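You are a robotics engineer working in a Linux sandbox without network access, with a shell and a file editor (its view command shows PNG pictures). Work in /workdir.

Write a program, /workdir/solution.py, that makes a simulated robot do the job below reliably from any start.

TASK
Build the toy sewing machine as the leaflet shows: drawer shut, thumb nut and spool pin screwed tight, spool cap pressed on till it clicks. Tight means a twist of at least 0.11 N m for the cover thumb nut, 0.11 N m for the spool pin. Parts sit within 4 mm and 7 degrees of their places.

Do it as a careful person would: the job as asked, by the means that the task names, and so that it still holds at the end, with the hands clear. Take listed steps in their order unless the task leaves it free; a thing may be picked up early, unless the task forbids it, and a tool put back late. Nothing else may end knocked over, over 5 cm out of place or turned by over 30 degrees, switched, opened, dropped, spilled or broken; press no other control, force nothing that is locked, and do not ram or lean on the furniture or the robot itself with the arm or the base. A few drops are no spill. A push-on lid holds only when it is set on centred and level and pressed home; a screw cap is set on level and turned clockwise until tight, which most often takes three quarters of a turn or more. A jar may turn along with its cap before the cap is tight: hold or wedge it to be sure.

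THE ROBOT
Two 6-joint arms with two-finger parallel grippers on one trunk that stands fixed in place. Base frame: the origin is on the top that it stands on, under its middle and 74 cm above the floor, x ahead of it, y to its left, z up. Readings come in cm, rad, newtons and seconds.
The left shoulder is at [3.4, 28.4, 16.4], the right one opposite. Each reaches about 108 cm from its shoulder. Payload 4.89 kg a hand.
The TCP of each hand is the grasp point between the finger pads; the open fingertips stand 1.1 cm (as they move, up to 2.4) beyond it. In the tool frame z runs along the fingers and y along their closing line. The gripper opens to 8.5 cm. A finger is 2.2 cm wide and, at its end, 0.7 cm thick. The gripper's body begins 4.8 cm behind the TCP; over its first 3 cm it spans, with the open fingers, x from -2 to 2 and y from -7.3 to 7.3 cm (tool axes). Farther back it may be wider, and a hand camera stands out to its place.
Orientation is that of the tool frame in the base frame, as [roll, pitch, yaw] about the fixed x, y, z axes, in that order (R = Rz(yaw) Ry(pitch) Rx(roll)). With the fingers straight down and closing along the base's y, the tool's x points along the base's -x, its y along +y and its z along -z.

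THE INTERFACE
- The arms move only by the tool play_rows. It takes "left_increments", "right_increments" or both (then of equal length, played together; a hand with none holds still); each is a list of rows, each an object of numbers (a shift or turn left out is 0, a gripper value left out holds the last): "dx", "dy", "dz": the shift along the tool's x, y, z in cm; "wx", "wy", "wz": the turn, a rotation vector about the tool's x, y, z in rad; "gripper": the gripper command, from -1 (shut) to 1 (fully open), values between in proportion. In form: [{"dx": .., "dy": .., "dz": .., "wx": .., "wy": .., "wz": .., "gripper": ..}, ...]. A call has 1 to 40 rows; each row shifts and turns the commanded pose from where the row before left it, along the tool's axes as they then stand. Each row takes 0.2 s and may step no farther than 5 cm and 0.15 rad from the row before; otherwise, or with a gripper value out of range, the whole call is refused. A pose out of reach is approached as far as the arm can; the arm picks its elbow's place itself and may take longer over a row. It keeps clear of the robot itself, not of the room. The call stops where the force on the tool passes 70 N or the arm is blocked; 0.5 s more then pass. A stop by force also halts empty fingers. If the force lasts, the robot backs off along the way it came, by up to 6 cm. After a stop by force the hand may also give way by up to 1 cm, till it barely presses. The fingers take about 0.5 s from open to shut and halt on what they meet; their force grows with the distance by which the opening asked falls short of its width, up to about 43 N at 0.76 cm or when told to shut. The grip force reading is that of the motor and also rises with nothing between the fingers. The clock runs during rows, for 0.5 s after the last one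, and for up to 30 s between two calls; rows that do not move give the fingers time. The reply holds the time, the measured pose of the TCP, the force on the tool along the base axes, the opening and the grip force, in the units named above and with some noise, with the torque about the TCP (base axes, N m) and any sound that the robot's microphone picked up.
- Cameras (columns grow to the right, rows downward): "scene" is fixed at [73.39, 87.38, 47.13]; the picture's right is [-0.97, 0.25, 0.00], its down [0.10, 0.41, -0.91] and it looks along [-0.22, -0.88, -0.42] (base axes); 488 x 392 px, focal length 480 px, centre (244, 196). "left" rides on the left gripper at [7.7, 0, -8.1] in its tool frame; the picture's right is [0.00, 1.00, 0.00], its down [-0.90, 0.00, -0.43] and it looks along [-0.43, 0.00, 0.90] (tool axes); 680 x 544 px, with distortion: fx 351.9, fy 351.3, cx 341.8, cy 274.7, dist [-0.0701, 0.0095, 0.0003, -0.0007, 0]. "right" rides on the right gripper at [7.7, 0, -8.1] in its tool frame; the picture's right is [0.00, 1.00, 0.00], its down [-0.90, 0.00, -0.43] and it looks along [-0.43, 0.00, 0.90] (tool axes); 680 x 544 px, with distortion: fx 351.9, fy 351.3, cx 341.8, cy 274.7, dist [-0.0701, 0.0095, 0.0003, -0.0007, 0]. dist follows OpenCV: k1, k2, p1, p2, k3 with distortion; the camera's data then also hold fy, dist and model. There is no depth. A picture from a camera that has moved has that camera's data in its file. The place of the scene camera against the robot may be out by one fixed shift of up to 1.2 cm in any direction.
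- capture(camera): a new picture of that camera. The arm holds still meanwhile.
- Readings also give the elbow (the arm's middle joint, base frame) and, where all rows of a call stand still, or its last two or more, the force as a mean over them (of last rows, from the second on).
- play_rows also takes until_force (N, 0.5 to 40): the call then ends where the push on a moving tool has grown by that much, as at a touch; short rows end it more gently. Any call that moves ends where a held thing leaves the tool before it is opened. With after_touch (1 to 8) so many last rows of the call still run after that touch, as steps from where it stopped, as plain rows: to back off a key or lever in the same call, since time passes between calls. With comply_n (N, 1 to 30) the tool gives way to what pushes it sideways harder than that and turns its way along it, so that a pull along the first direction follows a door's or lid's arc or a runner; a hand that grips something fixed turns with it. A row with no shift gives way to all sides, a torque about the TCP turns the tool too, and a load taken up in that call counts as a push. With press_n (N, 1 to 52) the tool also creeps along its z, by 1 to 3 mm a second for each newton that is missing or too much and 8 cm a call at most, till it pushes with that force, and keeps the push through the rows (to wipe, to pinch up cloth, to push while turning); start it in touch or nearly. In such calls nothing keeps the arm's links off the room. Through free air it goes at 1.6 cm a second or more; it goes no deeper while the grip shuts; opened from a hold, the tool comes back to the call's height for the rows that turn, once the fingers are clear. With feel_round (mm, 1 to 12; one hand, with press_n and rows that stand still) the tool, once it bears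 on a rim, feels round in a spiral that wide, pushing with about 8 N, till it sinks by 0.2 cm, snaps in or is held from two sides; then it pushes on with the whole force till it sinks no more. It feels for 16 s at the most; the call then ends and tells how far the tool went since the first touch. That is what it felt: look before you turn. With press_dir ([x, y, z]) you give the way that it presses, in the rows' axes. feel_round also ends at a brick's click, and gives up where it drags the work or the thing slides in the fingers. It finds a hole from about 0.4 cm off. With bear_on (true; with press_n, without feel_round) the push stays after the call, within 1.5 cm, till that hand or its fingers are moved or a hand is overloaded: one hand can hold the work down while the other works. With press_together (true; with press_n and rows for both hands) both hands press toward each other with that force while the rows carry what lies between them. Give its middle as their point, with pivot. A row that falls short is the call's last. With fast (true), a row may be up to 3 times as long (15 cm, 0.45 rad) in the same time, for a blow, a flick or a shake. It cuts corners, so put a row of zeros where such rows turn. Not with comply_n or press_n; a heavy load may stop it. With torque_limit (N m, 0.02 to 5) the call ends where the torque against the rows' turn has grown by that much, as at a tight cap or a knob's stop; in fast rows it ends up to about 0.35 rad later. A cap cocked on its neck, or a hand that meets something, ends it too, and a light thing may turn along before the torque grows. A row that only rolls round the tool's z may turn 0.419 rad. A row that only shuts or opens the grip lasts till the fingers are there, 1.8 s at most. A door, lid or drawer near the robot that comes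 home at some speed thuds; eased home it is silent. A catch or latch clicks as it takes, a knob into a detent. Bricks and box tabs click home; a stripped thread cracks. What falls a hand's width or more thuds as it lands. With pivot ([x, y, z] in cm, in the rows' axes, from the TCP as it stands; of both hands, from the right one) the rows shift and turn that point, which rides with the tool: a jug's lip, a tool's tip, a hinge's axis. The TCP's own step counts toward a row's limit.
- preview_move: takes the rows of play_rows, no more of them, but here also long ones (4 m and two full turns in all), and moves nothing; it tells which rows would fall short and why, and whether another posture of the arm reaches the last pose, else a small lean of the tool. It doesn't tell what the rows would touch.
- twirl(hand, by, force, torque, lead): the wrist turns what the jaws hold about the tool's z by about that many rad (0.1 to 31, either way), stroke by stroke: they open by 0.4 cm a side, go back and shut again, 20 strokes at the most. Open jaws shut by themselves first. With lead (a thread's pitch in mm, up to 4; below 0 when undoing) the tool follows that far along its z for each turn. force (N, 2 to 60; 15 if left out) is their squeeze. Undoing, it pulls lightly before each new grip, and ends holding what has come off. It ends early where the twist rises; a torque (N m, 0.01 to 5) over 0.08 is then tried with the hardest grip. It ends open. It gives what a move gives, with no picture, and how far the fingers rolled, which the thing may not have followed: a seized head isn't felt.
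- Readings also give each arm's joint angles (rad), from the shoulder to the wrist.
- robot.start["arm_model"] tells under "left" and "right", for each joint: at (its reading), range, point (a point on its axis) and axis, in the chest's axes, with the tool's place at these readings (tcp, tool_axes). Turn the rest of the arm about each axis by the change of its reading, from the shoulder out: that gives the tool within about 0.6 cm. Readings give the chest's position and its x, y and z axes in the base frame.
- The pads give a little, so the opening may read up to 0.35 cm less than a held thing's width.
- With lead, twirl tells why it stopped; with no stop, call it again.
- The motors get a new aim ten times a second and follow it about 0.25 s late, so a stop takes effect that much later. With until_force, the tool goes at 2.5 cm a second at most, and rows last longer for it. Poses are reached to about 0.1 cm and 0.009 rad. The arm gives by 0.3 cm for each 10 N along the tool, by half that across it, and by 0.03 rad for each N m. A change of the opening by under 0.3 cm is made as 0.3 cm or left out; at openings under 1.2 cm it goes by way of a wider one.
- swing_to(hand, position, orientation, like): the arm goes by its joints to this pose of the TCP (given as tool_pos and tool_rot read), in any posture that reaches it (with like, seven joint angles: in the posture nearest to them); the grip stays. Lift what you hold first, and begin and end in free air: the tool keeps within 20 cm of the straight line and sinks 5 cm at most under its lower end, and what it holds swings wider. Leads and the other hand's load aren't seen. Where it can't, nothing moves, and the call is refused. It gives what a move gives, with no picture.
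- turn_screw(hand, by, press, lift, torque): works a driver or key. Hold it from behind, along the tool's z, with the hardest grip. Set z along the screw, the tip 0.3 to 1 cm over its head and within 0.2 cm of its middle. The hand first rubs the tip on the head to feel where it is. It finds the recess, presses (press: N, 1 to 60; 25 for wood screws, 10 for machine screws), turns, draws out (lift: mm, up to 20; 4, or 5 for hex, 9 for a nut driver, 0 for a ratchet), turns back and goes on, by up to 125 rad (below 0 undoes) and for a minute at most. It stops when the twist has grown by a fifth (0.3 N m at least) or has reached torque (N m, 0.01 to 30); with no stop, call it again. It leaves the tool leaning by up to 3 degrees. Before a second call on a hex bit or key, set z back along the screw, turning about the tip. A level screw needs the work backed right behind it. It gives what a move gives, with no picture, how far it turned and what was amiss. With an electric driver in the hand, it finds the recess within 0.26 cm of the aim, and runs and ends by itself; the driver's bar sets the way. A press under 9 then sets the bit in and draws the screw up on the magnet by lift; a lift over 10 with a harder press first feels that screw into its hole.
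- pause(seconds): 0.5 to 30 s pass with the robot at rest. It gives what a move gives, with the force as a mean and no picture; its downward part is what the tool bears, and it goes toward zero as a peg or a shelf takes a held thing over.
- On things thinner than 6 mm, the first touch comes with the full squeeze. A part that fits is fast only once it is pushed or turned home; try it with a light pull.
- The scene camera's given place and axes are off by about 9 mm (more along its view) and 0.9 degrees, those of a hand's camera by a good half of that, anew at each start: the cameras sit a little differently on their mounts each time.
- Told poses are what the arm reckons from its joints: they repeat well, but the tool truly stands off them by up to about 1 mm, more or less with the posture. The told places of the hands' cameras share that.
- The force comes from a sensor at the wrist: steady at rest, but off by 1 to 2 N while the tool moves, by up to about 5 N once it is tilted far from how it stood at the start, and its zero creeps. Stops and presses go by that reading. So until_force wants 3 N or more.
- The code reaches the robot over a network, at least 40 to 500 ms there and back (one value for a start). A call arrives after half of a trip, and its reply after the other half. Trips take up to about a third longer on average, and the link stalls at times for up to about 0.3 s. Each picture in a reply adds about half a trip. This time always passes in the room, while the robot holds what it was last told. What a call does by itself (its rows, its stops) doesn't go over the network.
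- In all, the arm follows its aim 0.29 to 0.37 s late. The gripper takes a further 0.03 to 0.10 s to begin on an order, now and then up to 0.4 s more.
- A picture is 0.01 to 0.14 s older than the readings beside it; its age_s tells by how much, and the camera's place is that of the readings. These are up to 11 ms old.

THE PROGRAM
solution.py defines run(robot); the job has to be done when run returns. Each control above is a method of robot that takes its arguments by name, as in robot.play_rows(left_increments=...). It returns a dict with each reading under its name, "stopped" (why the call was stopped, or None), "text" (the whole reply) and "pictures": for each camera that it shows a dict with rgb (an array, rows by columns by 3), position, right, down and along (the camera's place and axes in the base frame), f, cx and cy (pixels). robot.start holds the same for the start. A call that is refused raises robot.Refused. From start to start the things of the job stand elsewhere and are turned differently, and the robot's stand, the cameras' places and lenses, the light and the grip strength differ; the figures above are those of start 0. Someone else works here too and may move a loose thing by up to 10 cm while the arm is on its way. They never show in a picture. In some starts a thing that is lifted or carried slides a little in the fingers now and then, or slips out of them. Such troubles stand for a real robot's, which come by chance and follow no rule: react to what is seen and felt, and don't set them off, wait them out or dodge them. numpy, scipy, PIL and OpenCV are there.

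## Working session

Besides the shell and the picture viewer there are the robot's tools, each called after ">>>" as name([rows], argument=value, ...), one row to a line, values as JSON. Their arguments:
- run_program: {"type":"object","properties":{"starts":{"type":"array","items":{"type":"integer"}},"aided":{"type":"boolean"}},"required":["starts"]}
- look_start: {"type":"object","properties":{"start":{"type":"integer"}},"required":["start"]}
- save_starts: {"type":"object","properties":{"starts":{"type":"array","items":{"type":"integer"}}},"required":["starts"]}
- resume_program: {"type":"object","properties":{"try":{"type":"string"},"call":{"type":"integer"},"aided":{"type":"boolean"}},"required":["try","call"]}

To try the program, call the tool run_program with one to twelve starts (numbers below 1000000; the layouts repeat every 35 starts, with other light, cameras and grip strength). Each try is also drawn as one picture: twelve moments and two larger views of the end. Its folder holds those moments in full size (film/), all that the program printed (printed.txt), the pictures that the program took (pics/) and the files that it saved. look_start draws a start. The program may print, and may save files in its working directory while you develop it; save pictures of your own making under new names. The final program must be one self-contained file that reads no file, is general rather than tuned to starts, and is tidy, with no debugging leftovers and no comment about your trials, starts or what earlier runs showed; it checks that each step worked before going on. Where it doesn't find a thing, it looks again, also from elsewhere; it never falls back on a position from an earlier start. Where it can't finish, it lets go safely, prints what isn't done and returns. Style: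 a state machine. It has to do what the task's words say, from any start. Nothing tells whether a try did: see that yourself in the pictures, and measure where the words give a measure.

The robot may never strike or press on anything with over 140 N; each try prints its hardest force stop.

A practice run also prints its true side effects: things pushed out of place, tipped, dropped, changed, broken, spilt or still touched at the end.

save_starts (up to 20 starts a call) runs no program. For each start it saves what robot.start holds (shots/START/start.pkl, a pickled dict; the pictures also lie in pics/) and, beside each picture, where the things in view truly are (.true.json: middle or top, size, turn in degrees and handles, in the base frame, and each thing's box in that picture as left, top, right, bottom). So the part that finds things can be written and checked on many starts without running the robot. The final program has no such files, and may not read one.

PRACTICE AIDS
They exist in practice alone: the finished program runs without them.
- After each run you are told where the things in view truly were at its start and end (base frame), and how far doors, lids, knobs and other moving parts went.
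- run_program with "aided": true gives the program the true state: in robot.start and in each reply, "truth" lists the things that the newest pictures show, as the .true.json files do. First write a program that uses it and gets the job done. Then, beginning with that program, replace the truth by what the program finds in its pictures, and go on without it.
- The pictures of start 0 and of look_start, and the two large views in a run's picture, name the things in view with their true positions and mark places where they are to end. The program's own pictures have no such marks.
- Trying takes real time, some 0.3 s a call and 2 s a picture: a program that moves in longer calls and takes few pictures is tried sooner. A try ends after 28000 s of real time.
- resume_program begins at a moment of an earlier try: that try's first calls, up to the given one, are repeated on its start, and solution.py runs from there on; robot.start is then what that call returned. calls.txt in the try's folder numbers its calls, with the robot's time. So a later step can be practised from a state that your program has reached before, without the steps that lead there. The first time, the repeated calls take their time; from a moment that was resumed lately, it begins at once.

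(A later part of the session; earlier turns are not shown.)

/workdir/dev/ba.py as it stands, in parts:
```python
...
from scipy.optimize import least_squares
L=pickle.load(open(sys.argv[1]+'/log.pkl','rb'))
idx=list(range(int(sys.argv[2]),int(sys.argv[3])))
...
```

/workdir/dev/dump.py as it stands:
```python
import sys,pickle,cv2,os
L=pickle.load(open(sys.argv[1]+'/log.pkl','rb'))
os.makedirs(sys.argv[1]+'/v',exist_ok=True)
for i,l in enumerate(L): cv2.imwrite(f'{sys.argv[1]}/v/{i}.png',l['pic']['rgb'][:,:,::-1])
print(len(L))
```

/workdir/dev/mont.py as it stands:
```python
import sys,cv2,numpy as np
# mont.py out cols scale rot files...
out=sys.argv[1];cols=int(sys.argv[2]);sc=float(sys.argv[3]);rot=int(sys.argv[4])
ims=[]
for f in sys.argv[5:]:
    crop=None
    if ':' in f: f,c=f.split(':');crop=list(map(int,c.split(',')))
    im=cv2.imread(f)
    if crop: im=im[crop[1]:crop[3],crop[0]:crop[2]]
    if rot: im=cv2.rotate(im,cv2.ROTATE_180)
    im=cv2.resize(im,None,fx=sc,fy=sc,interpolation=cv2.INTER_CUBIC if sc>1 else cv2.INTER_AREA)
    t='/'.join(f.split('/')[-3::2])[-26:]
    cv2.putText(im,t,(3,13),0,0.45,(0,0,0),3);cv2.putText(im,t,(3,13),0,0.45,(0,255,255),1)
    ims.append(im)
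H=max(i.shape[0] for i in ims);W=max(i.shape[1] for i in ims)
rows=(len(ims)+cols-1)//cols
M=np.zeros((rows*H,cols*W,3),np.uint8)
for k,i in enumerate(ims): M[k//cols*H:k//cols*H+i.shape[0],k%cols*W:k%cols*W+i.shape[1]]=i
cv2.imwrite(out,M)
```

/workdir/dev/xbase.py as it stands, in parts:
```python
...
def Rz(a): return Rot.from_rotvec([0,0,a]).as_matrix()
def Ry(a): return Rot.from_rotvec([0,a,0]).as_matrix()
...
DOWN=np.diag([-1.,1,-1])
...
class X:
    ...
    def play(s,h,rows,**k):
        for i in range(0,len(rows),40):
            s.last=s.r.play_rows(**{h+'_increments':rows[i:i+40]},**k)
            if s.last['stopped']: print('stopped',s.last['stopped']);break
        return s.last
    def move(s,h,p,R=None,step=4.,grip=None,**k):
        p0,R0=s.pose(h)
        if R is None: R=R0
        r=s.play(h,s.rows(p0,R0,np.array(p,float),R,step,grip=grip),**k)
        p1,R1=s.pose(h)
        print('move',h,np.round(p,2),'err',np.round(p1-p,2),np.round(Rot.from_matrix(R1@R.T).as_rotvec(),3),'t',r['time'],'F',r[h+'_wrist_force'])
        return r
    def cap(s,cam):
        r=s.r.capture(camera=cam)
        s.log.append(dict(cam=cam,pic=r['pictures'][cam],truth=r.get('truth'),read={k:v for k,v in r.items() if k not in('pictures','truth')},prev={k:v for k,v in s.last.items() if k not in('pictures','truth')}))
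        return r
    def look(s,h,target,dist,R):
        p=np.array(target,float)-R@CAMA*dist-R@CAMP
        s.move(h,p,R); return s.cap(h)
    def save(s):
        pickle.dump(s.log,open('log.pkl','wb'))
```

```bash
cd /workdir && cat dev/xbase.py > solution.py; cat >> solution.py <<'E'
def run(robot):
    x=X(robot)
    def show(tag,h='left'):
        r=x.last;print(tag,r['time'],r[h+'_tool_pos'],r[h+'_tool_rot'],r[h+'_wrist_force'],r[h+'_moment'],r[h+'_finger_gap'],r[h+'_grasp_force'])
    show('start')
    x.move('right',[55,-35,35],DOWN)
    x.move('left',[55,15,25],DOWN);show('moved')
    for i in range(4): x.last=robot.pause(seconds=0.5);show('pause')
    print(x.last['text'])
    for d in (0.03,0.03,0.03,0.03,-0.03,-0.03,-0.03,-0.03,0.3,-0.3,-0.3,0.3,4,-4):
        x.play('left',[dict(dx=d,dy=d),{},{},{}]);show('step %.2f'%d)
    print(x.last['text'])
    x.look('right',[55,15,30],28,Rz(1.57)@Ry(-0.8)@DOWN);x.log[-1]['what']='side'
    x.move('left',[55,15,25],Rz(1.57)@DOWN)
    for g in (1,0.5,0,-0.35,-0.7,-1):
        x.play('left',[dict(gripper=g),{},{}]);show('g %.2f'%g)
        x.cap('left');x.cap('right')
    x.move('left',[55,15,25],DOWN);x.cap('right')
    x.play('left',[dict(gripper=0),{},{}]);x.cap('right')
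    x.move('left',[55,15,25],Rz(-1.57)@DOWN);x.cap('right')
    x.move('left',[55,15,15],DOWN);x.cap('right')
    r=robot.preview_move(left_increments=[dict(wz=3.),dict(wz=3.)]);print(r)
    x.save()
E
```

```text
(no output)
```

>>> run_program(starts=[1], aided=true)

```text
start 1: the program crashed; ended at 25 s after 19 calls; force stops 0; side effects: none; picture: runs/006_start1/film.png
truly, at the start (base frame, cm): toy drawer middle [55.3, -47.1, 2.0], turned -85.0 degrees; toy bobbin middle [63.2, -2.8, 1.6], turned -59.0 degrees; toy needle plate middle [59.5, -30.0, 2.2], turned 90.0 degrees; toy thimble middle [44.1, 24.9, 2.1], turned 176.0 degrees; toy pincushion middle [60.8, 27.4, 2.5], turned -82.0 degrees; toy pillar middle [38.4, 11.4, 4.9], turned -12.0 degrees; tension knob middle [57.4, 21.5, 4.0], turned 90.0 degrees; toy arm middle [28.6, -42.9, 3.4], turned 147.0 degrees; handwheel shaft middle [52.0, -34.9, 4.1], turned 90.0 degrees; top cover middle [45.5, -38.0, 1.7], turned 90.0 degrees; needle bar middle [39.0, 17.4, 6.0], turned 90.0 degrees; presser bar middle [39.0, 22.6, 6.7], turned 90.0 degrees; toy spool middle [55.3, 9.8, 3.2], turned -127.0 degrees; cover thumb nut middle [50.4, 26.7, 1.7], turned 82.0 degrees; spool pin middle [58.4, 1.0, 2.2], turned -157.0 degrees; spool cap middle [56.8, -20.5, 1.7], turned 110.0 degrees
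truly, at the end (base frame, cm): toy drawer middle [55.3, -47.1, 2.0], turned -85.0 degrees; toy bobbin middle [63.2, -2.8, 1.6], turned -59.0 degrees; toy needle plate middle [59.5, -30.0, 2.2], turned 90.0 degrees; toy thimble middle [44.1, 24.9, 2.1], turned 176.0 degrees; toy pincushion middle [60.8, 27.4, 2.5], turned -82.0 degrees; toy pillar middle [38.4, 11.4, 4.9], turned -12.0 degrees; tension knob middle [57.4, 21.5, 4.0], turned 90.0 degrees; toy arm middle [28.6, -42.9, 3.4], turned 147.0 degrees; handwheel shaft middle [52.0, -34.9, 4.1], turned 90.0 degrees; top cover middle [45.5, -38.0, 1.7], turned 90.0 degrees; needle bar middle [39.0, 17.4, 6.0], turned 90.0 degrees; presser bar middle [39.0, 22.6, 6.7], turned 90.0 degrees; toy spool middle [55.3, 9.8, 3.2], turned -127.0 degrees; cover thumb nut middle [50.4, 26.7, 1.7], turned 82.0 degrees; spool pin middle [58.4, 1.0, 2.2], turned -157.0 degrees; spool cap middle [56.8, -20.5, 1.7], turned 110.0 degrees
l_pos: [54.96, -35.0, 34.98]
right_tool_rot: [3.141, 0.0, -3.141]
right_wrist_force: [-0.5, -0.3, 0.6]
right_mean force: [-0.53, -0.33, 0.45]
right_moment: [0.04, -0.08, 0.01]
right_finger_gap: 8.51
right_grasp_force: 0.1
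right_joint angles: [-0.133, -0.038, 0.0, 1.6, 1.564, 1.571, -0.133]
right_elbow: [4.51, -41.11, 58.91]
chest position: [0.0, -0.01, 16.41]
chest axes: [[1.0, 0.0, 0.0], [0.0, 1.0, 0.0], [0.0, 0.0, 1.0]]
step 0.03 8.6 [55.0, 15.05, 25.02] [-3.142, 0.0, 3.142] [-0.2, 0.0, 0.0] [0.01, -0.03, 0.0] 8.51 0.0
step 0.03 10.1 [54.93, 15.1, 25.02] [-3.142, 0.0, 3.142] [-0.2, -0.1, 0.2] [0.02, -0.04, 0.0] 8.51 0.0
step 0.03 11.6 [54.93, 15.1, 25.02] [-3.142, 0.0, 3.142] [-0.3, 0.1, 0.0] [0.0, -0.06, 0.01] 8.51 0.1
step 0.03 13.2 [54.84, 15.16, 25.02] [-3.142, 0.0, 3.142] [-0.2, -0.1, -0.2] [0.02, -0.04, 0.01] 8.51 0.0
step -0.03 14.7 [54.94, 15.12, 25.0] [-3.142, 0.0, 3.142] [-0.3, -0.2, -0.1] [0.03, -0.04, -0.01] 8.51 0.0
step -0.03 16.2 [54.94, 15.12, 25.0] [-3.142, 0.0, 3.142] [-0.2, -0.2, -0.1] [0.03, -0.05, -0.01] 8.51 0.1
step -0.03 17.7 [54.94, 15.12, 25.0] [-3.142, 0.0, 3.142] [-0.5, -0.2, -0.2] [0.03, -0.07, 0.0] 8.51 0.1
step -0.03 19.3 [54.99, 15.04, 25.01] [-3.142, 0.0, 3.142] [-0.1, -0.3, 0.0] [0.04, -0.03, -0.01] 8.51 0.1
step 0.30 20.8 [54.69, 15.32, 25.0] [-3.142, 0.0, 3.142] [-0.1, -0.2, -0.3] [0.03, -0.03, 0.0] 8.51 0.1
step -0.30 22.3 [54.99, 15.03, 25.01] [-3.142, 0.0, 3.142] [-0.1, 0.1, -0.1] [-0.03, -0.01, 0.0] 8.51 0.0
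step -0.30 23.9 [55.27, 14.74, 24.99] [-3.142, 0.0, 3.142] [0.0, 0.1, 0.0] [-0.02, 0.0, -0.01] 8.51 0.0
step 0.30 25.4 [54.99, 15.02, 24.98] [-3.142, 0.0, 3.142] [0.0, 0.0, -0.1] [0.01, -0.01, 0.0] 8.51 0.0
Traceback (most recent call last):
  File "solution.py", line 55, in run
    x.play('left',[dict(dx=d,dy=d),{},{},{}]);show('step %.2f'%d)
    ~~~~~~^^^^^^^^^^^^^^^^^^^^^^^^^^^^^^^^^^^
  File "solution.py", line 26, in play
    s.last=s.r.play_rows(**{h+'_increments':rows[i:i+40]},**k)
           ~~~~~~~~~~~~~^^^^^^^^^^^^^^^^^^^^^^^^^^^^^^^^^^^^^^
Refused: row 1 steps farther than a row can; nothing moved
```

```bash
cd /workdir && head -12 runs/006_start1/printed.txt; sed -i 's/for d in (0.03,0.03,0.03,0.03,-0.03,-0.03,-0.03,-0.03,0.3,-0.3,-0.3,0.3,4,-4)/for d in (3,-3,0.1,-0.1)/' solution.py
```

```text
start 0.0 [59.58, 19.65, 29.09] [-3.142, 0.0, 3.142] [0.0, 0.1, -0.2] [-0.02, 0.0, 0.0] 8.51 0.1
move right [ 55 -35  35] err [ 0.   -0.03 -0.03] [0.002 0.002 0.001] t 1.7 F [-0.6, -0.3, 0.5]
move left [55 15 25] err [-0.01  0.03  0.02] [ 0.002 -0.002  0.   ] t 2.9 F [-0.2, -0.1, 0.0]
moved 2.9 [54.99, 15.03, 25.02] [3.14, 0.002, 3.142] [-0.2, -0.1, 0.0] [0.02, -0.03, 0.0] 8.51 0.0
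pause 3.9 [55.0, 15.05, 25.02] [-3.142, 0.0, 3.142] [-0.1, -0.1, -0.1] [0.01, -0.03, 0.0] 8.51 0.0
pause 5.0 [55.0, 15.05, 25.02] [-3.142, 0.0, 3.142] [0.0, -0.1, -0.2] [0.02, -0.02, 0.0] 8.51 0.1
pause 6.0 [55.0, 15.05, 25.02] [-3.142, 0.0, 3.142] [-0.1, 0.0, 0.0] [0.01, -0.02, 0.0] 8.51 0.1
pause 7.0 [55.0, 15.05, 25.02] [-3.142, 0.0, 3.142] [0.1, 0.1, -0.1] [-0.01, 0.0, -0.01] 8.51 0.0
time: 7.0
left_tool_pos: [55.0, 15.05, 25.02]
left_tool_rot: [-3.142, 0.0, 3.142]
left_wrist_force: [0.1, 0.1, -0.1]
```

>>> run_program(starts=[1], aided=true)

```text
start 1: the program ran to its end; ended at 41 s after 40 calls; force stops 0; side effects: none; picture: runs/007_start1/film.png
truly, at the start (base frame, cm): toy drawer middle [55.3, -47.1, 2.0], turned -85.0 degrees; toy bobbin middle [63.2, -2.8, 1.6], turned -59.0 degrees; toy needle plate middle [59.5, -30.0, 2.2], turned 90.0 degrees; toy thimble middle [44.1, 24.9, 2.1], turned 176.0 degrees; toy pincushion middle [60.8, 27.4, 2.5], turned -82.0 degrees; toy pillar middle [38.4, 11.4, 4.9], turned -12.0 degrees; tension knob middle [57.4, 21.5, 4.0], turned 90.0 degrees; toy arm middle [28.6, -42.9, 3.4], turned 147.0 degrees; handwheel shaft middle [52.0, -34.9, 4.1], turned 90.0 degrees; top cover middle [45.5, -38.0, 1.7], turned 90.0 degrees; needle bar middle [39.0, 17.4, 6.0], turned 90.0 degrees; presser bar middle [39.0, 22.6, 6.7], turned 90.0 degrees; toy spool middle [55.3, 9.8, 3.2], turned -127.0 degrees; cover thumb nut middle [50.4, 26.7, 1.7], turned 82.0 degrees; spool pin middle [58.4, 1.0, 2.2], turned -157.0 degrees; spool cap middle [56.8, -20.5, 1.7], turned 110.0 degrees
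truly, at the end (base frame, cm): toy drawer middle [55.3, -47.1, 2.0], turned -85.0 degrees; toy bobbin middle [63.2, -2.8, 1.6], turned -59.0 degrees; toy needle plate middle [59.5, -30.0, 2.2], turned 90.0 degrees; toy thimble middle [44.1, 24.9, 2.1], turned 176.0 degrees; toy pincushion middle [60.8, 27.4, 2.5], turned -82.0 degrees; toy pillar middle [38.4, 11.4, 4.9], turned -12.0 degrees; tension knob middle [57.4, 21.5, 4.0], turned 90.0 degrees; toy arm middle [28.6, -42.9, 3.4], turned 147.0 degrees; handwheel shaft middle [52.0, -34.9, 4.1], turned 90.0 degrees; top cover middle [45.5, -38.0, 1.7], turned 90.0 degrees; needle bar middle [39.0, 17.4, 6.0], turned 90.0 degrees; presser bar middle [39.0, 22.6, 6.7], turned 90.0 degrees; toy spool middle [55.3, 9.8, 3.2], turned -127.0 degrees; cover thumb nut middle [50.4, 26.7, 1.7], turned 82.0 degrees; spool pin middle [58.4, 1.0, 2.2], turned -157.0 degrees; spool cap middle [56.8, -20.5, 1.7], turned 110.0 degrees
 [-0.2, -0.4, 0.0]
{'stopped': None, 'text': 'left hand would fall short: row 2 (row 2: joint 6 at its end (1 is at the shoulder); short by 0.1 cm and 2.67 rad; another posture of the arm reaches the last pose)', 'left hand would fall short': 'row 2 (row 2: joint 6 at its end (1 is at the shoulder); short by 0.1 cm and 2.67 rad; another posture of the arm reaches the last pose)', 'truth': [{'name': 'toy drawer', 'centre': [55.3, -47.1, 2.0], 'size': [4.9, 7.5, 2.0], 'yaw': -85.0, 'tilt': 0, 'foot_top_z': [1.0, 3.0]}, {'name': 'toy bobbin', 'centre': [63.2, -2.8, 1.6], 'size': [2.1, 2.0, 1.2], 'yaw': -59.0, 'tilt': 0, 'foot_top_z': [1.0, 2.2]}, {'name': 'toy needle plate', 'centre': [59.5, -30.0, 2.2], 'size': [7.6, 4.8, 0.9], 'yaw': 90.0, 'tilt': 0, 'foot_top_z': [1.7, 2.6]}, {'name': 'toy thimble',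 'centre': [44.1, 24.9, 2.1], 'size': [1.9, 1.9, 2.2], 'yaw': 176.0, 'tilt': 0, 'foot_top_z': [1.0, 3.2]}, {'name': 'toy pincushion', 'centre': [60.8, 27.4, 2.5], 'size': [3.3, 3.3, 3.0], 'yaw': -82.0, 'tilt': 0, 'foot_top_z': [1.0, 4.0]}, {'name': 'toy pillar', 'centre': [38.4, 11.4, 4.9], 'size': [5.0, 4.2, 7.8], 'yaw': -12.0, 'tilt': 0, 'foot_top_z': [1.0, 8.8]}, {'name': 'tension knob', 'centre': [57.4, 21.5, 4.0], 'size': [2.8, 2.8, 3.0], 'yaw': 90.0, 'tilt': 93, 'foot_top_z': [2.5, 5.4]}, {'name': 'toy arm', 'centre': [28.6, -42.9, 3.4], 'size': [19.2, 4.2, 7.1], 'yaw': 147.0, 'tilt': 12, 'foot_top_z': [-2.0, 8.8]}, {'name': 'handwheel shaft', 'centre': [52.0, -34.9, 4.1], 'size': [14.0, 5.6, 5.6], 'yaw': 90.0, 'tilt': 0, 'foot_top_z': [1.3, 6.9]}, {'name': 'top cover', 'centre': [45.5, -38.0, 1.7], 'size': [14.0, 4.2, 1.4], 'yaw': 90.0, 'tilt': 0, 'foot_top_z': [1.0, 2.4]}, {'name': 'needle bar', 'centre': [39.0, 17.4, 6.0], 'size': [1.4, 1.4, 9.9], 'yaw': 90.0, 'tilt': 0, 'foot_top_z': [1.0, 10.9]}, {'name': 'presser bar', 'centre': [39.0, 22.6, 6.7], 'size': [1.4, 1.4, 11.3], 'yaw': 90.0, 'tilt': 0, 'foot_top_z': [1.0, 12.3]}, {'name': 'toy spool', 'centre': [55.3, 9.8, 3.2], 'size': [3.1, 2.9, 4.4], 'yaw': -127.0, 'tilt': 0, 'foot_top_z': [1.0, 5.4]}, {'name': 'cover thumb nut', 'centre': [50.4, 26.7, 1.7], 'size': [2.5, 2.4, 1.4], 'yaw': 82.0, 'tilt': 0, 'foot_top_z': [1.0, 2.4]}, {'name': 'spool pin', 'centre': [58.4, 1.0, 2.2], 'size': [2.5, 2.5, 7.4], 'yaw': -157.0, 'tilt': 90, 'foot_top_z': [0.8, 3.7]}, {'name': 'spool cap', 'centre': [56.8, -20.5, 1.7], 'size': [1.8, 1.8, 1.4], 'yaw': 110.0, 'tilt': 0, 'foot_top_z': [1.0, 2.4]}], 'pictures': {}}
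```

```bash
cd /workdir && grep -E '^(step|g |move)' runs/007_start1/printed.txt; python3 dev/dump.py runs/007_start1; V=runs/007_start1/v; python3 dev/mont.py tmp/a.png 4 0.72 0 $V/{0,2,6,10,13,14,15,16,1,5,9,11}.png
```

```text
move right [ 55 -35  35] err [ 0.   -0.03 -0.03] [0.002 0.002 0.001] t 1.7 F [-0.6, -0.3, 0.5]
move left [55 15 25] err [-0.01  0.03  0.02] [ 0.002 -0.002  0.   ] t 2.9 F [-0.2, -0.1, 0.0]
moved 2.9 [54.99, 15.03, 25.02] [3.14, 0.002, 3.142] [-0.2, -0.1, 0.0] [0.02, -0.03, 0.0] 8.51 0.0
step 3.00 8.6 [52.03, 17.99, 25.0] [-3.142, 0.0, 3.142] [0.0, 0.1, 0.4] [0.0, 0.0, 0.0] 8.51 0.2
step -3.00 10.1 [55.01, 15.01, 24.98] [-3.142, 0.0, 3.142] [-0.3, 0.2, 0.1] [-0.06, -0.04, -0.01] 8.51 0.1
step 0.10 11.6 [54.85, 15.13, 25.0] [-3.142, 0.0, 3.142] [-0.1, -0.2, 0.0] [0.02, -0.02, -0.01] 8.51 0.1
step -0.10 13.2 [55.01, 15.01, 24.99] [-3.142, 0.0, 3.142] [-0.2, -0.1, 0.2] [0.0, -0.03, 0.0] 8.51 0.1
move right [54.99 -0.35 38.86] err [0.06 0.03 0.03] [-0.004 -0.005 -0.006] t 16.5 F [-0.3, -0.4, -1.3]
move left [55 15 25] err [ 0.01  0.01 -0.03] [ 0.     0.    -0.001] t 19.7 F [-0.2, -0.3, 0.3]
g 1.00 21.0 [55.01, 15.01, 24.97] [3.141, 0.0, -1.574] [-0.2, -0.2, 0.1] [0.02, -0.02, -0.01] 8.51 0.0
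g 0.50 22.7 [55.01, 15.01, 24.97] [3.141, 0.0, -1.574] [0.0, -0.2, 0.0] [0.04, 0.01, -0.01] 6.44 0.1
g 0.00 24.4 [55.01, 15.01, 24.97] [3.141, 0.0, -1.574] [-0.2, -0.3, -0.1] [0.03, -0.03, -0.01] 4.22 0.0
g -0.35 26.2 [55.01, 15.01, 24.97] [3.141, 0.0, -1.574] [0.0, -0.3, 0.2] [0.05, 0.0, -0.01] 2.71 0.0
g -0.70 27.9 [55.01, 15.0, 24.97] [3.141, 0.0, -1.574] [-0.1, -0.4, 0.1] [0.05, -0.02, -0.02] 1.25 0.1
g -1.00 29.6 [55.01, 15.0, 24.97] [3.141, 0.0, -1.574] [0.0, -0.1, 0.0] [0.02, 0.0, -0.01] 0.0 24.8
move left [55 15 25] err [ 0.   -0.01 -0.04] [-0.002 -0.002 -0.002] t 32.9 F [-0.3, 0.4, -0.3]
move left [55 15 25] err [ 0.   -0.02 -0.01] [-0.002  0.002  0.002] t 37.9 F [-0.4, -0.2, -0.1]
move left [55 15 15] err [-0.01  0.03  0.03] [ 0.007 -0.    -0.001] t 41.3 F [-0.2, -0.4, 0.0]
17
```

View /workdir/tmp/a.png

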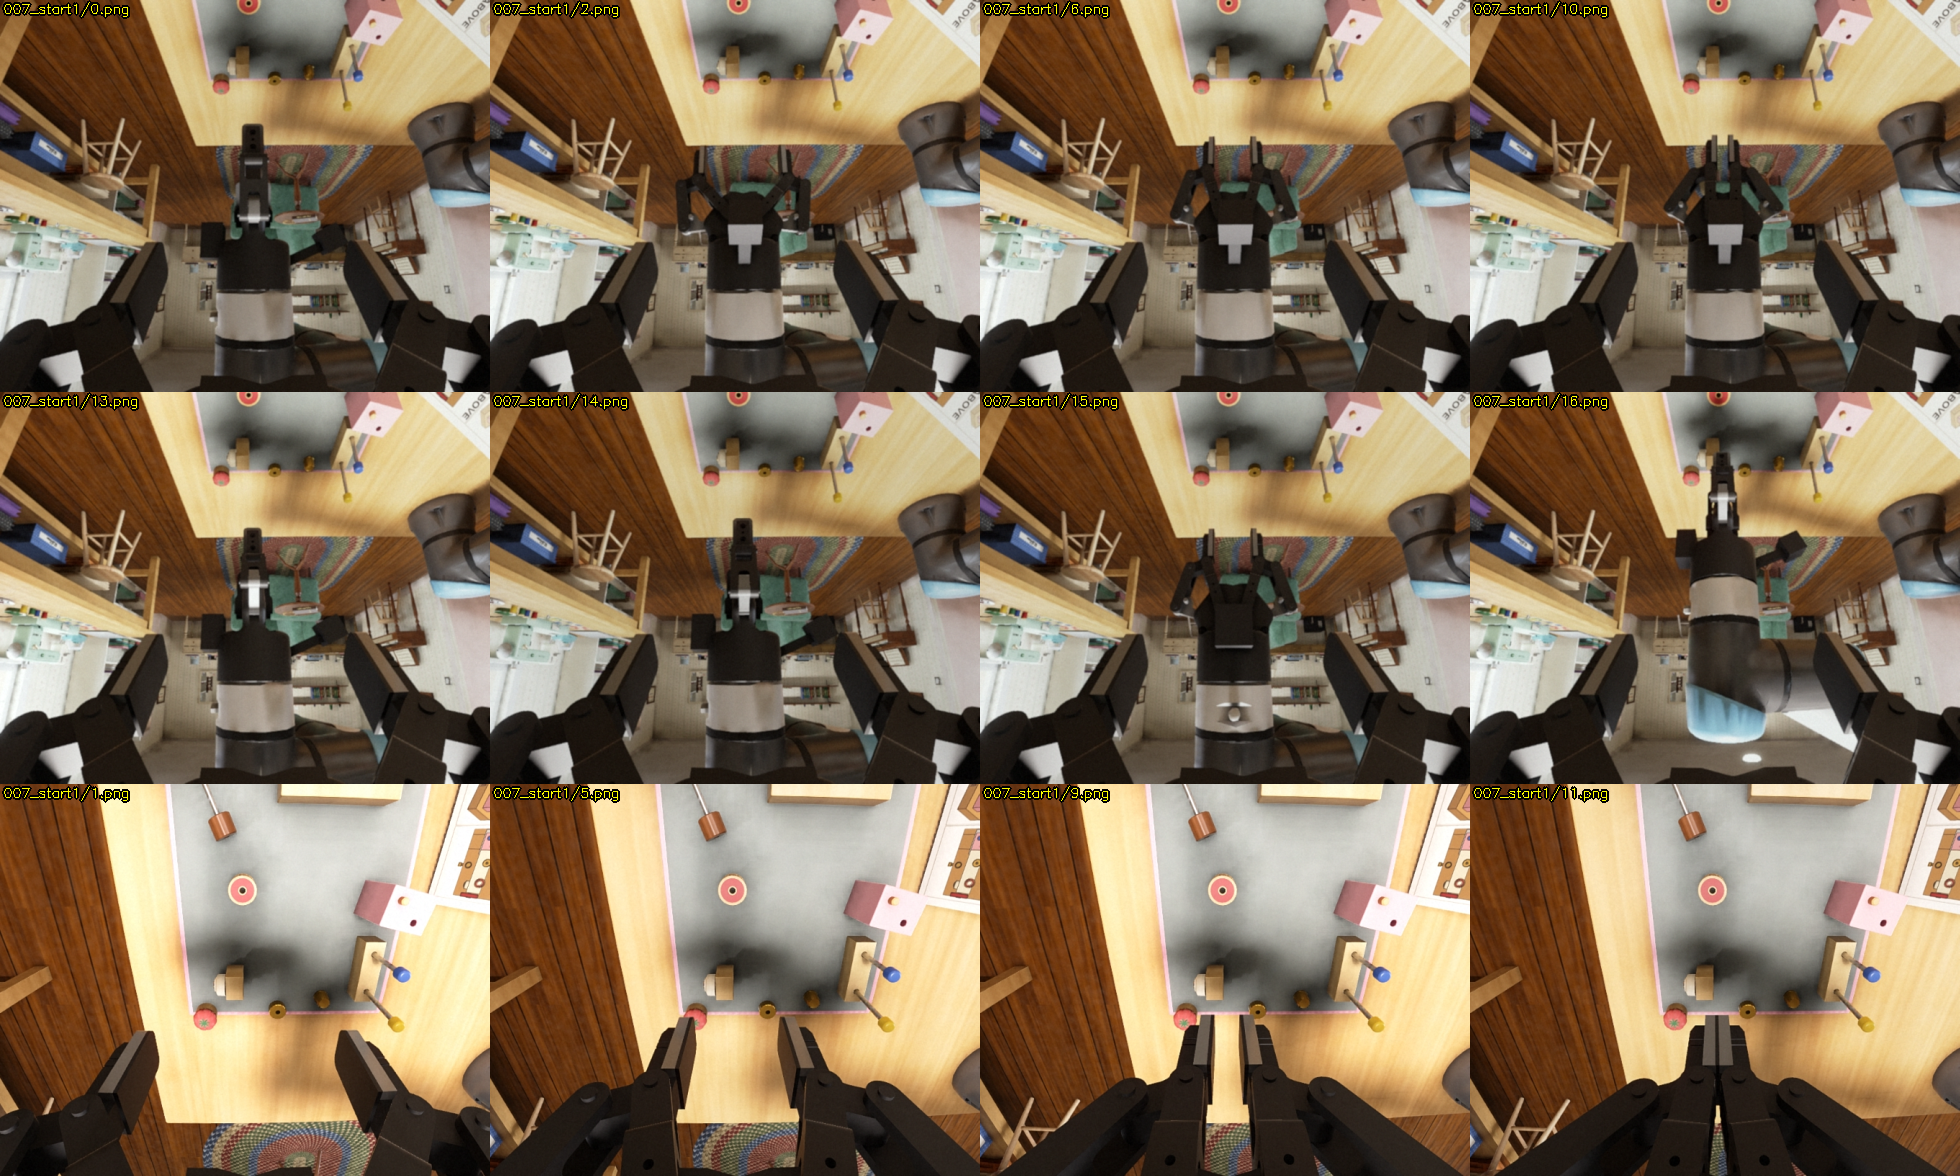

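```bash
cd /workdir && cat > dev/ortho.py <<'E'
import pickle,cv2,numpy as np
from scipy.spatial.transform import Rotation as Rot
RUN='runs/005_start9'
L=pickle.load(open(RUN+'/log.pkl','rb'))
HE={h:np.load(f'{RUN}/he_{h}.npy') for h in('left','right')}
def cam(i):
    p=L[i]['pic'];x=HE[L[i]['cam']];R=np.array([p['right'],p['down'],p['along']]).T
    return R@Rot.from_rotvec(x[3:]).as_matrix(),p['position']+R@x[:3],np.array([[p['f'],0,p['cx']],[0,p['fy'],p['cy']],[0,0,1]]),np.array(p['dist'])
def proj(i,X):
    R,P,K,d=cam(i);return cv2.projectPoints(((X-P)@R).reshape(-1,1,3),np.zeros(3),np.zeros(3),K,d)[0].reshape(X.shape[:-1]+(2,))
def ortho(i,axis,val,ur,vr,s=40):
    # axis z: u=y, v=x(down); axis x: u=y, v=-z ; axis y: u=x, v=-z
    u=np.arange(ur[0],ur[1],1/s);v=np.arange(vr[0],vr[1],1/s)
    if axis!='z': v=v[::-1]
    U,V=np.meshgrid(u,v);W=np.full_like(U,val)
    X=np.stack({'z':(V,U,W),'x':(W,U,V),'y':(U,W,V)}[axis],-1)
    m=proj(i,X).astype(np.float32)
    im=cv2.remap(np.ascontiguousarray(L[i]['pic']['rgb'][:,:,::-1]),m[...,0],m[...,1],cv2.INTER_CUBIC)
    o=im.copy()
    for a in range(int(np.ceil(ur[0])),int(np.ceil(ur[1]))):
        c=int(np.argmin(abs(u-a)));cv2.line(o,(c,0),(c,len(v)),(255,255,0),1)
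    for a in range(int(np.ceil(vr[0])),int(np.ceil(vr[1]))):
        c=int(np.argmin(abs(v-a)));cv2.line(o,(0,c),(len(u),c),(255,255,0),1)
    im=cv2.addWeighted(im,0.7,o,0.3,0)
    for a in range(int(np.ceil(ur[0])),int(np.ceil(ur[1]))): cv2.putText(im,str(a),(int(np.argmin(abs(u-a)))+1,11),0,0.38,(255,0,0),1)
    for a in range(int(np.ceil(vr[0])),int(np.ceil(vr[1]))): cv2.putText(im,str(a),(1,int(np.argmin(abs(v-a)))-2),0,0.38,(255,0,0),1)
    cv2.putText(im,f'#{i} {axis}={val}',(30,28),0,0.5,(0,0,255),1)
    return im
def sheet(rows,out):
    R=[]
    for r in rows:
        H=max(i.shape[0] for i in r);R.append(np.hstack([np.pad(i,((0,H-i.shape[0]+4),(0,4),(0,0))) for i in r]))
    W=max(i.shape[1] for i in R);cv2.imwrite(out,np.vstack([np.pad(i,((0,0),(0,W-i.shape[1]),(0,0))) for i in R]))
def tri(*obs):
    A=np.zeros((3,3));b=np.zeros(3)
    for i,u,v in obs:
        R,P,K,d=cam(i);n=cv2.undistortPoints(np.array([[[u,v]]],float),K,d)[0,0];r=R@np.r_[n,1];r/=np.linalg.norm(r)
        M=np.eye(3)-np.outer(r,r);A+=M;b+=M@P
    X=np.linalg.solve(A,b);return np.round(X,2),[np.round(proj(i,X[None])[0]-[u,v],1) for i,u,v in obs]
E
cd /workdir && python3 - <<'E'
import sys;sys.path.insert(0,'dev')
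from ortho import *
print('base corners',tri((0,213,217),(1,430,130)),tri((0,229,326),(1,266,129)),tri((0,447,217),(1,407,371)),tri((0,438,327),(1,285,371),(2,268,174)))
print('rod',tri((0,411,337),(2,253,386)),tri((0,392,266),(1,358,329),(2,285,259)))
print('arm',tri((19,130,234),(20,421,80)),tri((19,537,238),(22,268,71)),tri((19,333,256),(21,333,330),(23,340,343)))
sheet([[ortho(1,'z',4.2,(-7,17),(38,52)),ortho(0,'z',4.2,(-7,17),(38,52))],[ortho(19,'z',5.6,(-32,-9),(35,42)),ortho(19,'z',7,(-32,-22),(35,42)),ortho(9,'z',2.6,(-20,-10),(56,63))],
 [ortho(23,'x',40.6,(-32,-9),(0,9)),ortho(24,'z',4.1,(-29,-11),(48,56))],[ortho(24,'z',2.4,(-32,-14),(42,49)),ortho(28,'x',54.8,(-11,-4),(0,6)),ortho(13,'x',54.8,(-11,-4),(0,6)),ortho(15,'y',-7.6,(51,59),(0,6))]],'tmp/a.png')
E
```

```text
base corners (array([39.53, -6.01,  4.19]), [array([-0.3, -0.2]), array([-0.3,  0.4])]) (array([51.4 , -6.02,  4.36]), [array([-0.5, -0.4]), array([-0.6,  0.7])]) (array([39.46, 15.8 ,  4.32]), [array([0.3, 0.4]), array([ 0.3, -0.4])]) (array([50.63, 15.84,  5.38]), [array([-1.5, -1.2]), array([6.5, 7.4]), array([12.5, -4.6])])
rod (array([44.26, 10.71, 16.52]), [array([ 0.6, -0.3]), array([0.9, 0.2])]) (array([44.43, 10.91,  4.32]), [array([-0.5,  0.3]), array([-0.4, -0.3]), array([-1.1,  0. ])])
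arm (array([ 36.49, -30.18,   6.91]), [array([-0.1, -0.6]), array([-1.,  0.])]) (array([ 36.51, -11.09,   5.59]), [array([ 0. , -0.1]), array([0.1, 0. ])]) (array([ 37.58, -20.98,   7.98]), [array([-0.5, -0.2]), array([-0.1,  0.5]), array([-0.4, -0.4])])
```

View /workdir/tmp/a.png

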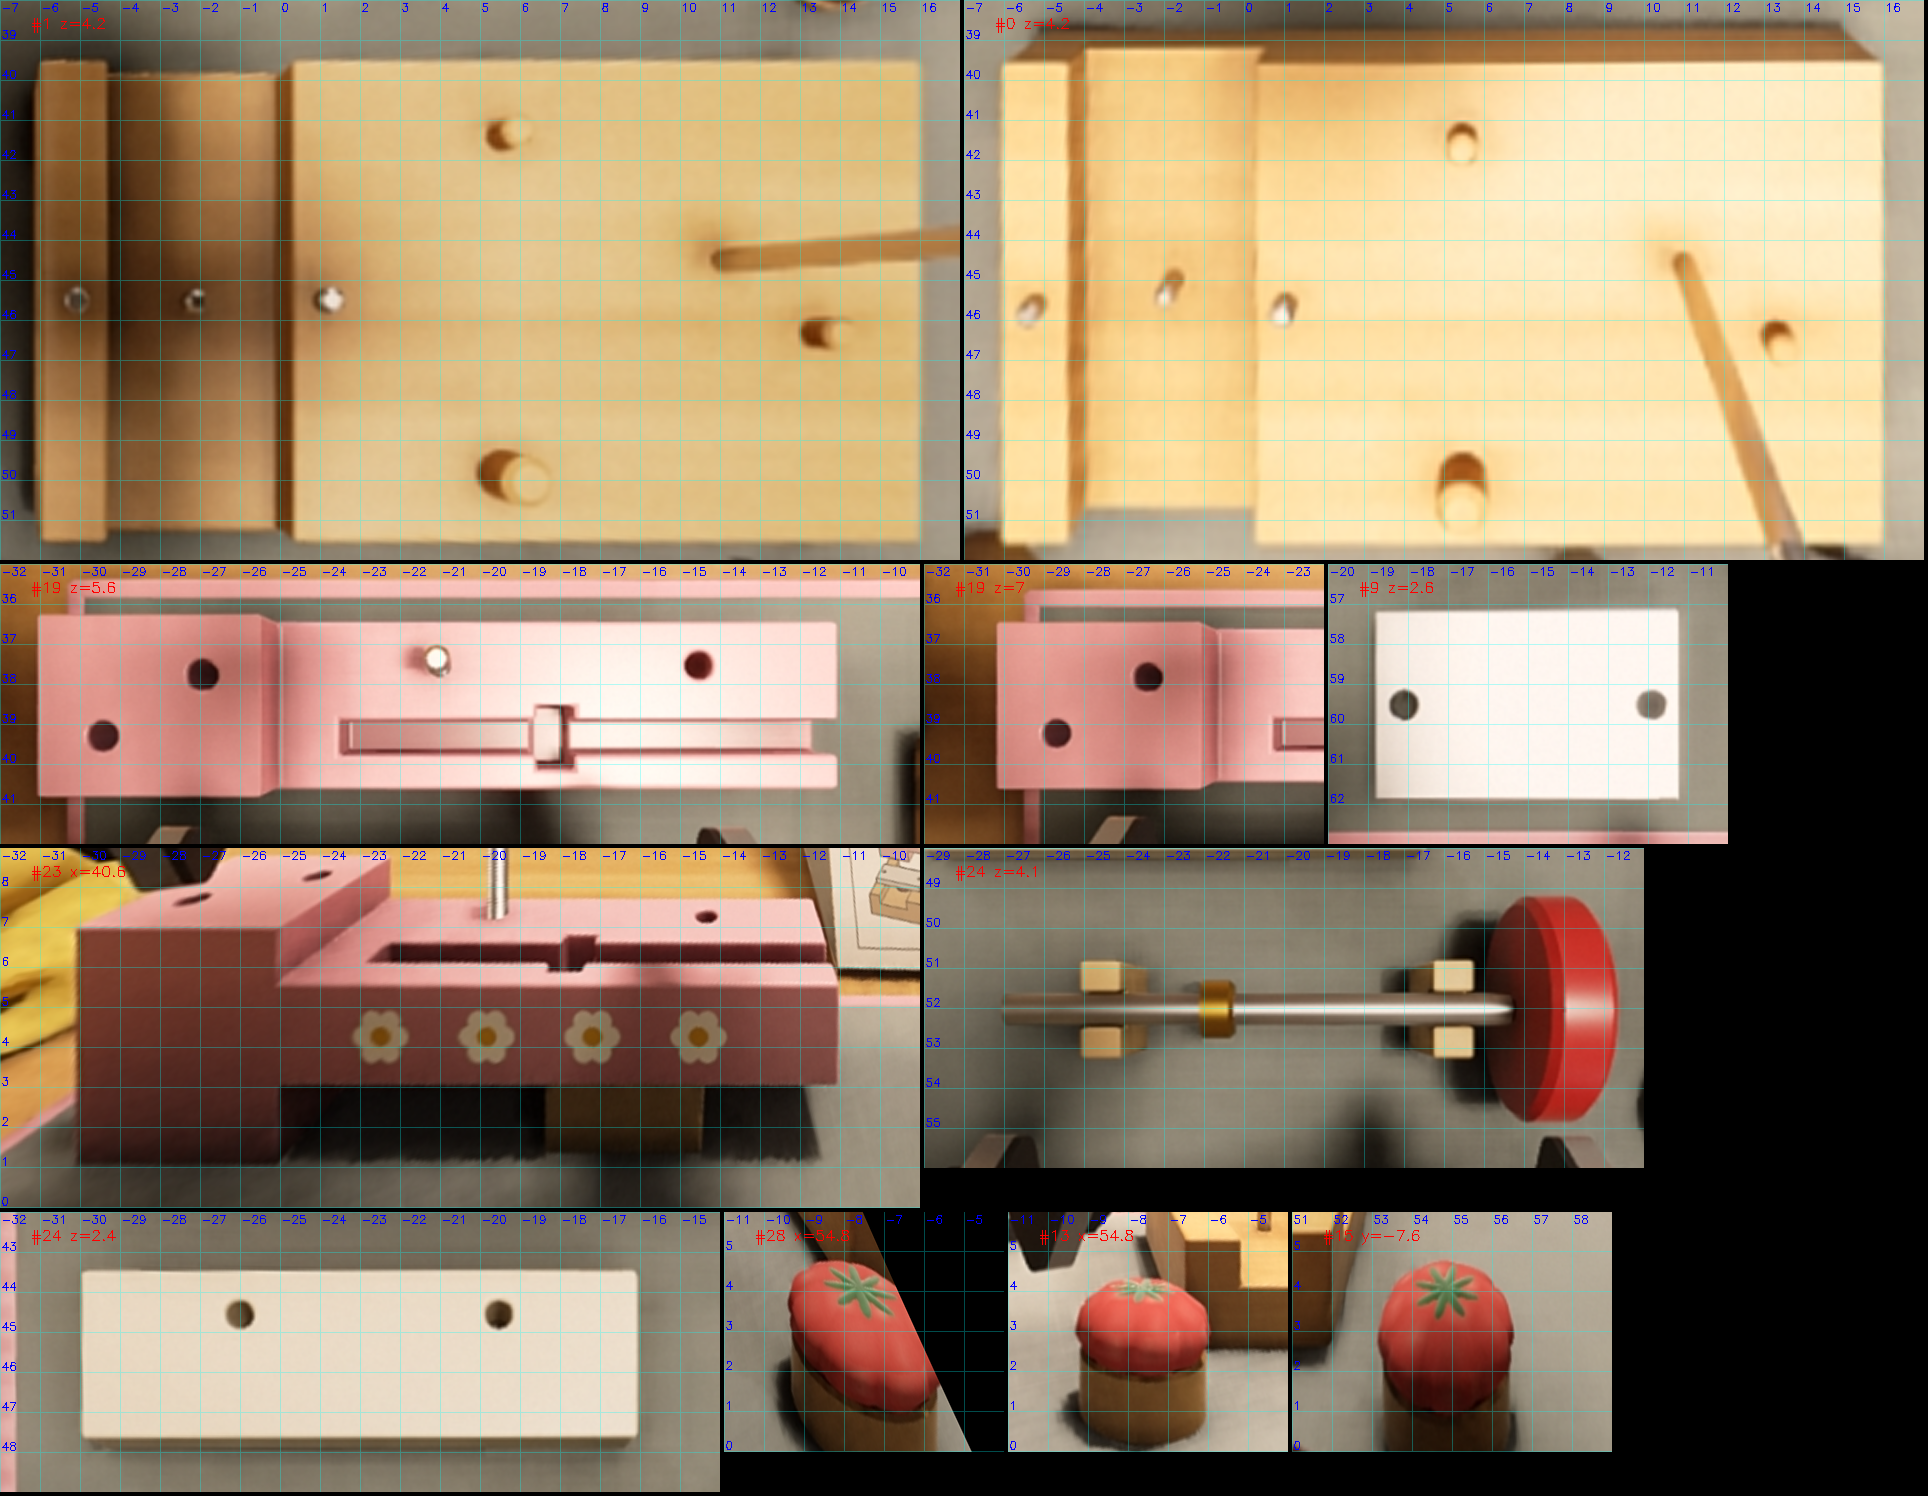

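```bash
cd /workdir && python3 - <<'E'
import sys;sys.path.insert(0,'dev')
from ortho import *
def crop(f,x0,y0,x1,y1,s,rot=False):
    im=cv2.imread(f)
    if rot: im=cv2.rotate(im,cv2.ROTATE_180)
    return cv2.resize(im[y0:y1,x0:x1],None,fx=s,fy=s,interpolation=cv2.INTER_CUBIC)
V='runs/005_start9/v/%d.png'
sheet([[ortho(53,'z',4,(33,40),(53,61),50),ortho(54,'y',35,(53,61),(0,8),50),ortho(47,'x',63,(25,30),(0,5),70),ortho(4,'z',3.0,(-39,-29),(57,68)),ortho(48,'z',8,(4,13),(59,68),45)],
[ortho(58,'z',3.5,(29,41),(36,42)),ortho(0,'z',1,(-34,45),(30,68),12),ortho(2,'z',2.2,(12,22),(51,58),50)],
[crop('runs/004_start0/pics/020_left.png',120,300,400,470,3.5,True),crop(V%82,170,170,460,380,2.8)],
[crop(V%91,200,0,420,220,2),crop(V%76,180,230,420,360,3),crop(V%27,250,100,430,240,3)]],'tmp/a.png')
for i in (39,5):
    im=L[i]['pic']['rgb'].astype(float)
    print(im[372:378,455:480].mean(0)[:,1].round())
E
```

```text
[104. 102.  99.  98.  98.  96.  94.  92.  90.  89.  89.  88.  88.  87.
  88.  88.  88.  85.  85.  86.  86.  78.  59.  44.  40.]
[170. 170. 170. 170. 171. 173. 145.  70.  26.  23.  24.  24.  23.  23.
  23.  23.  23.  22.  22.  22.  22.  22.  22.  22.  22.]
```

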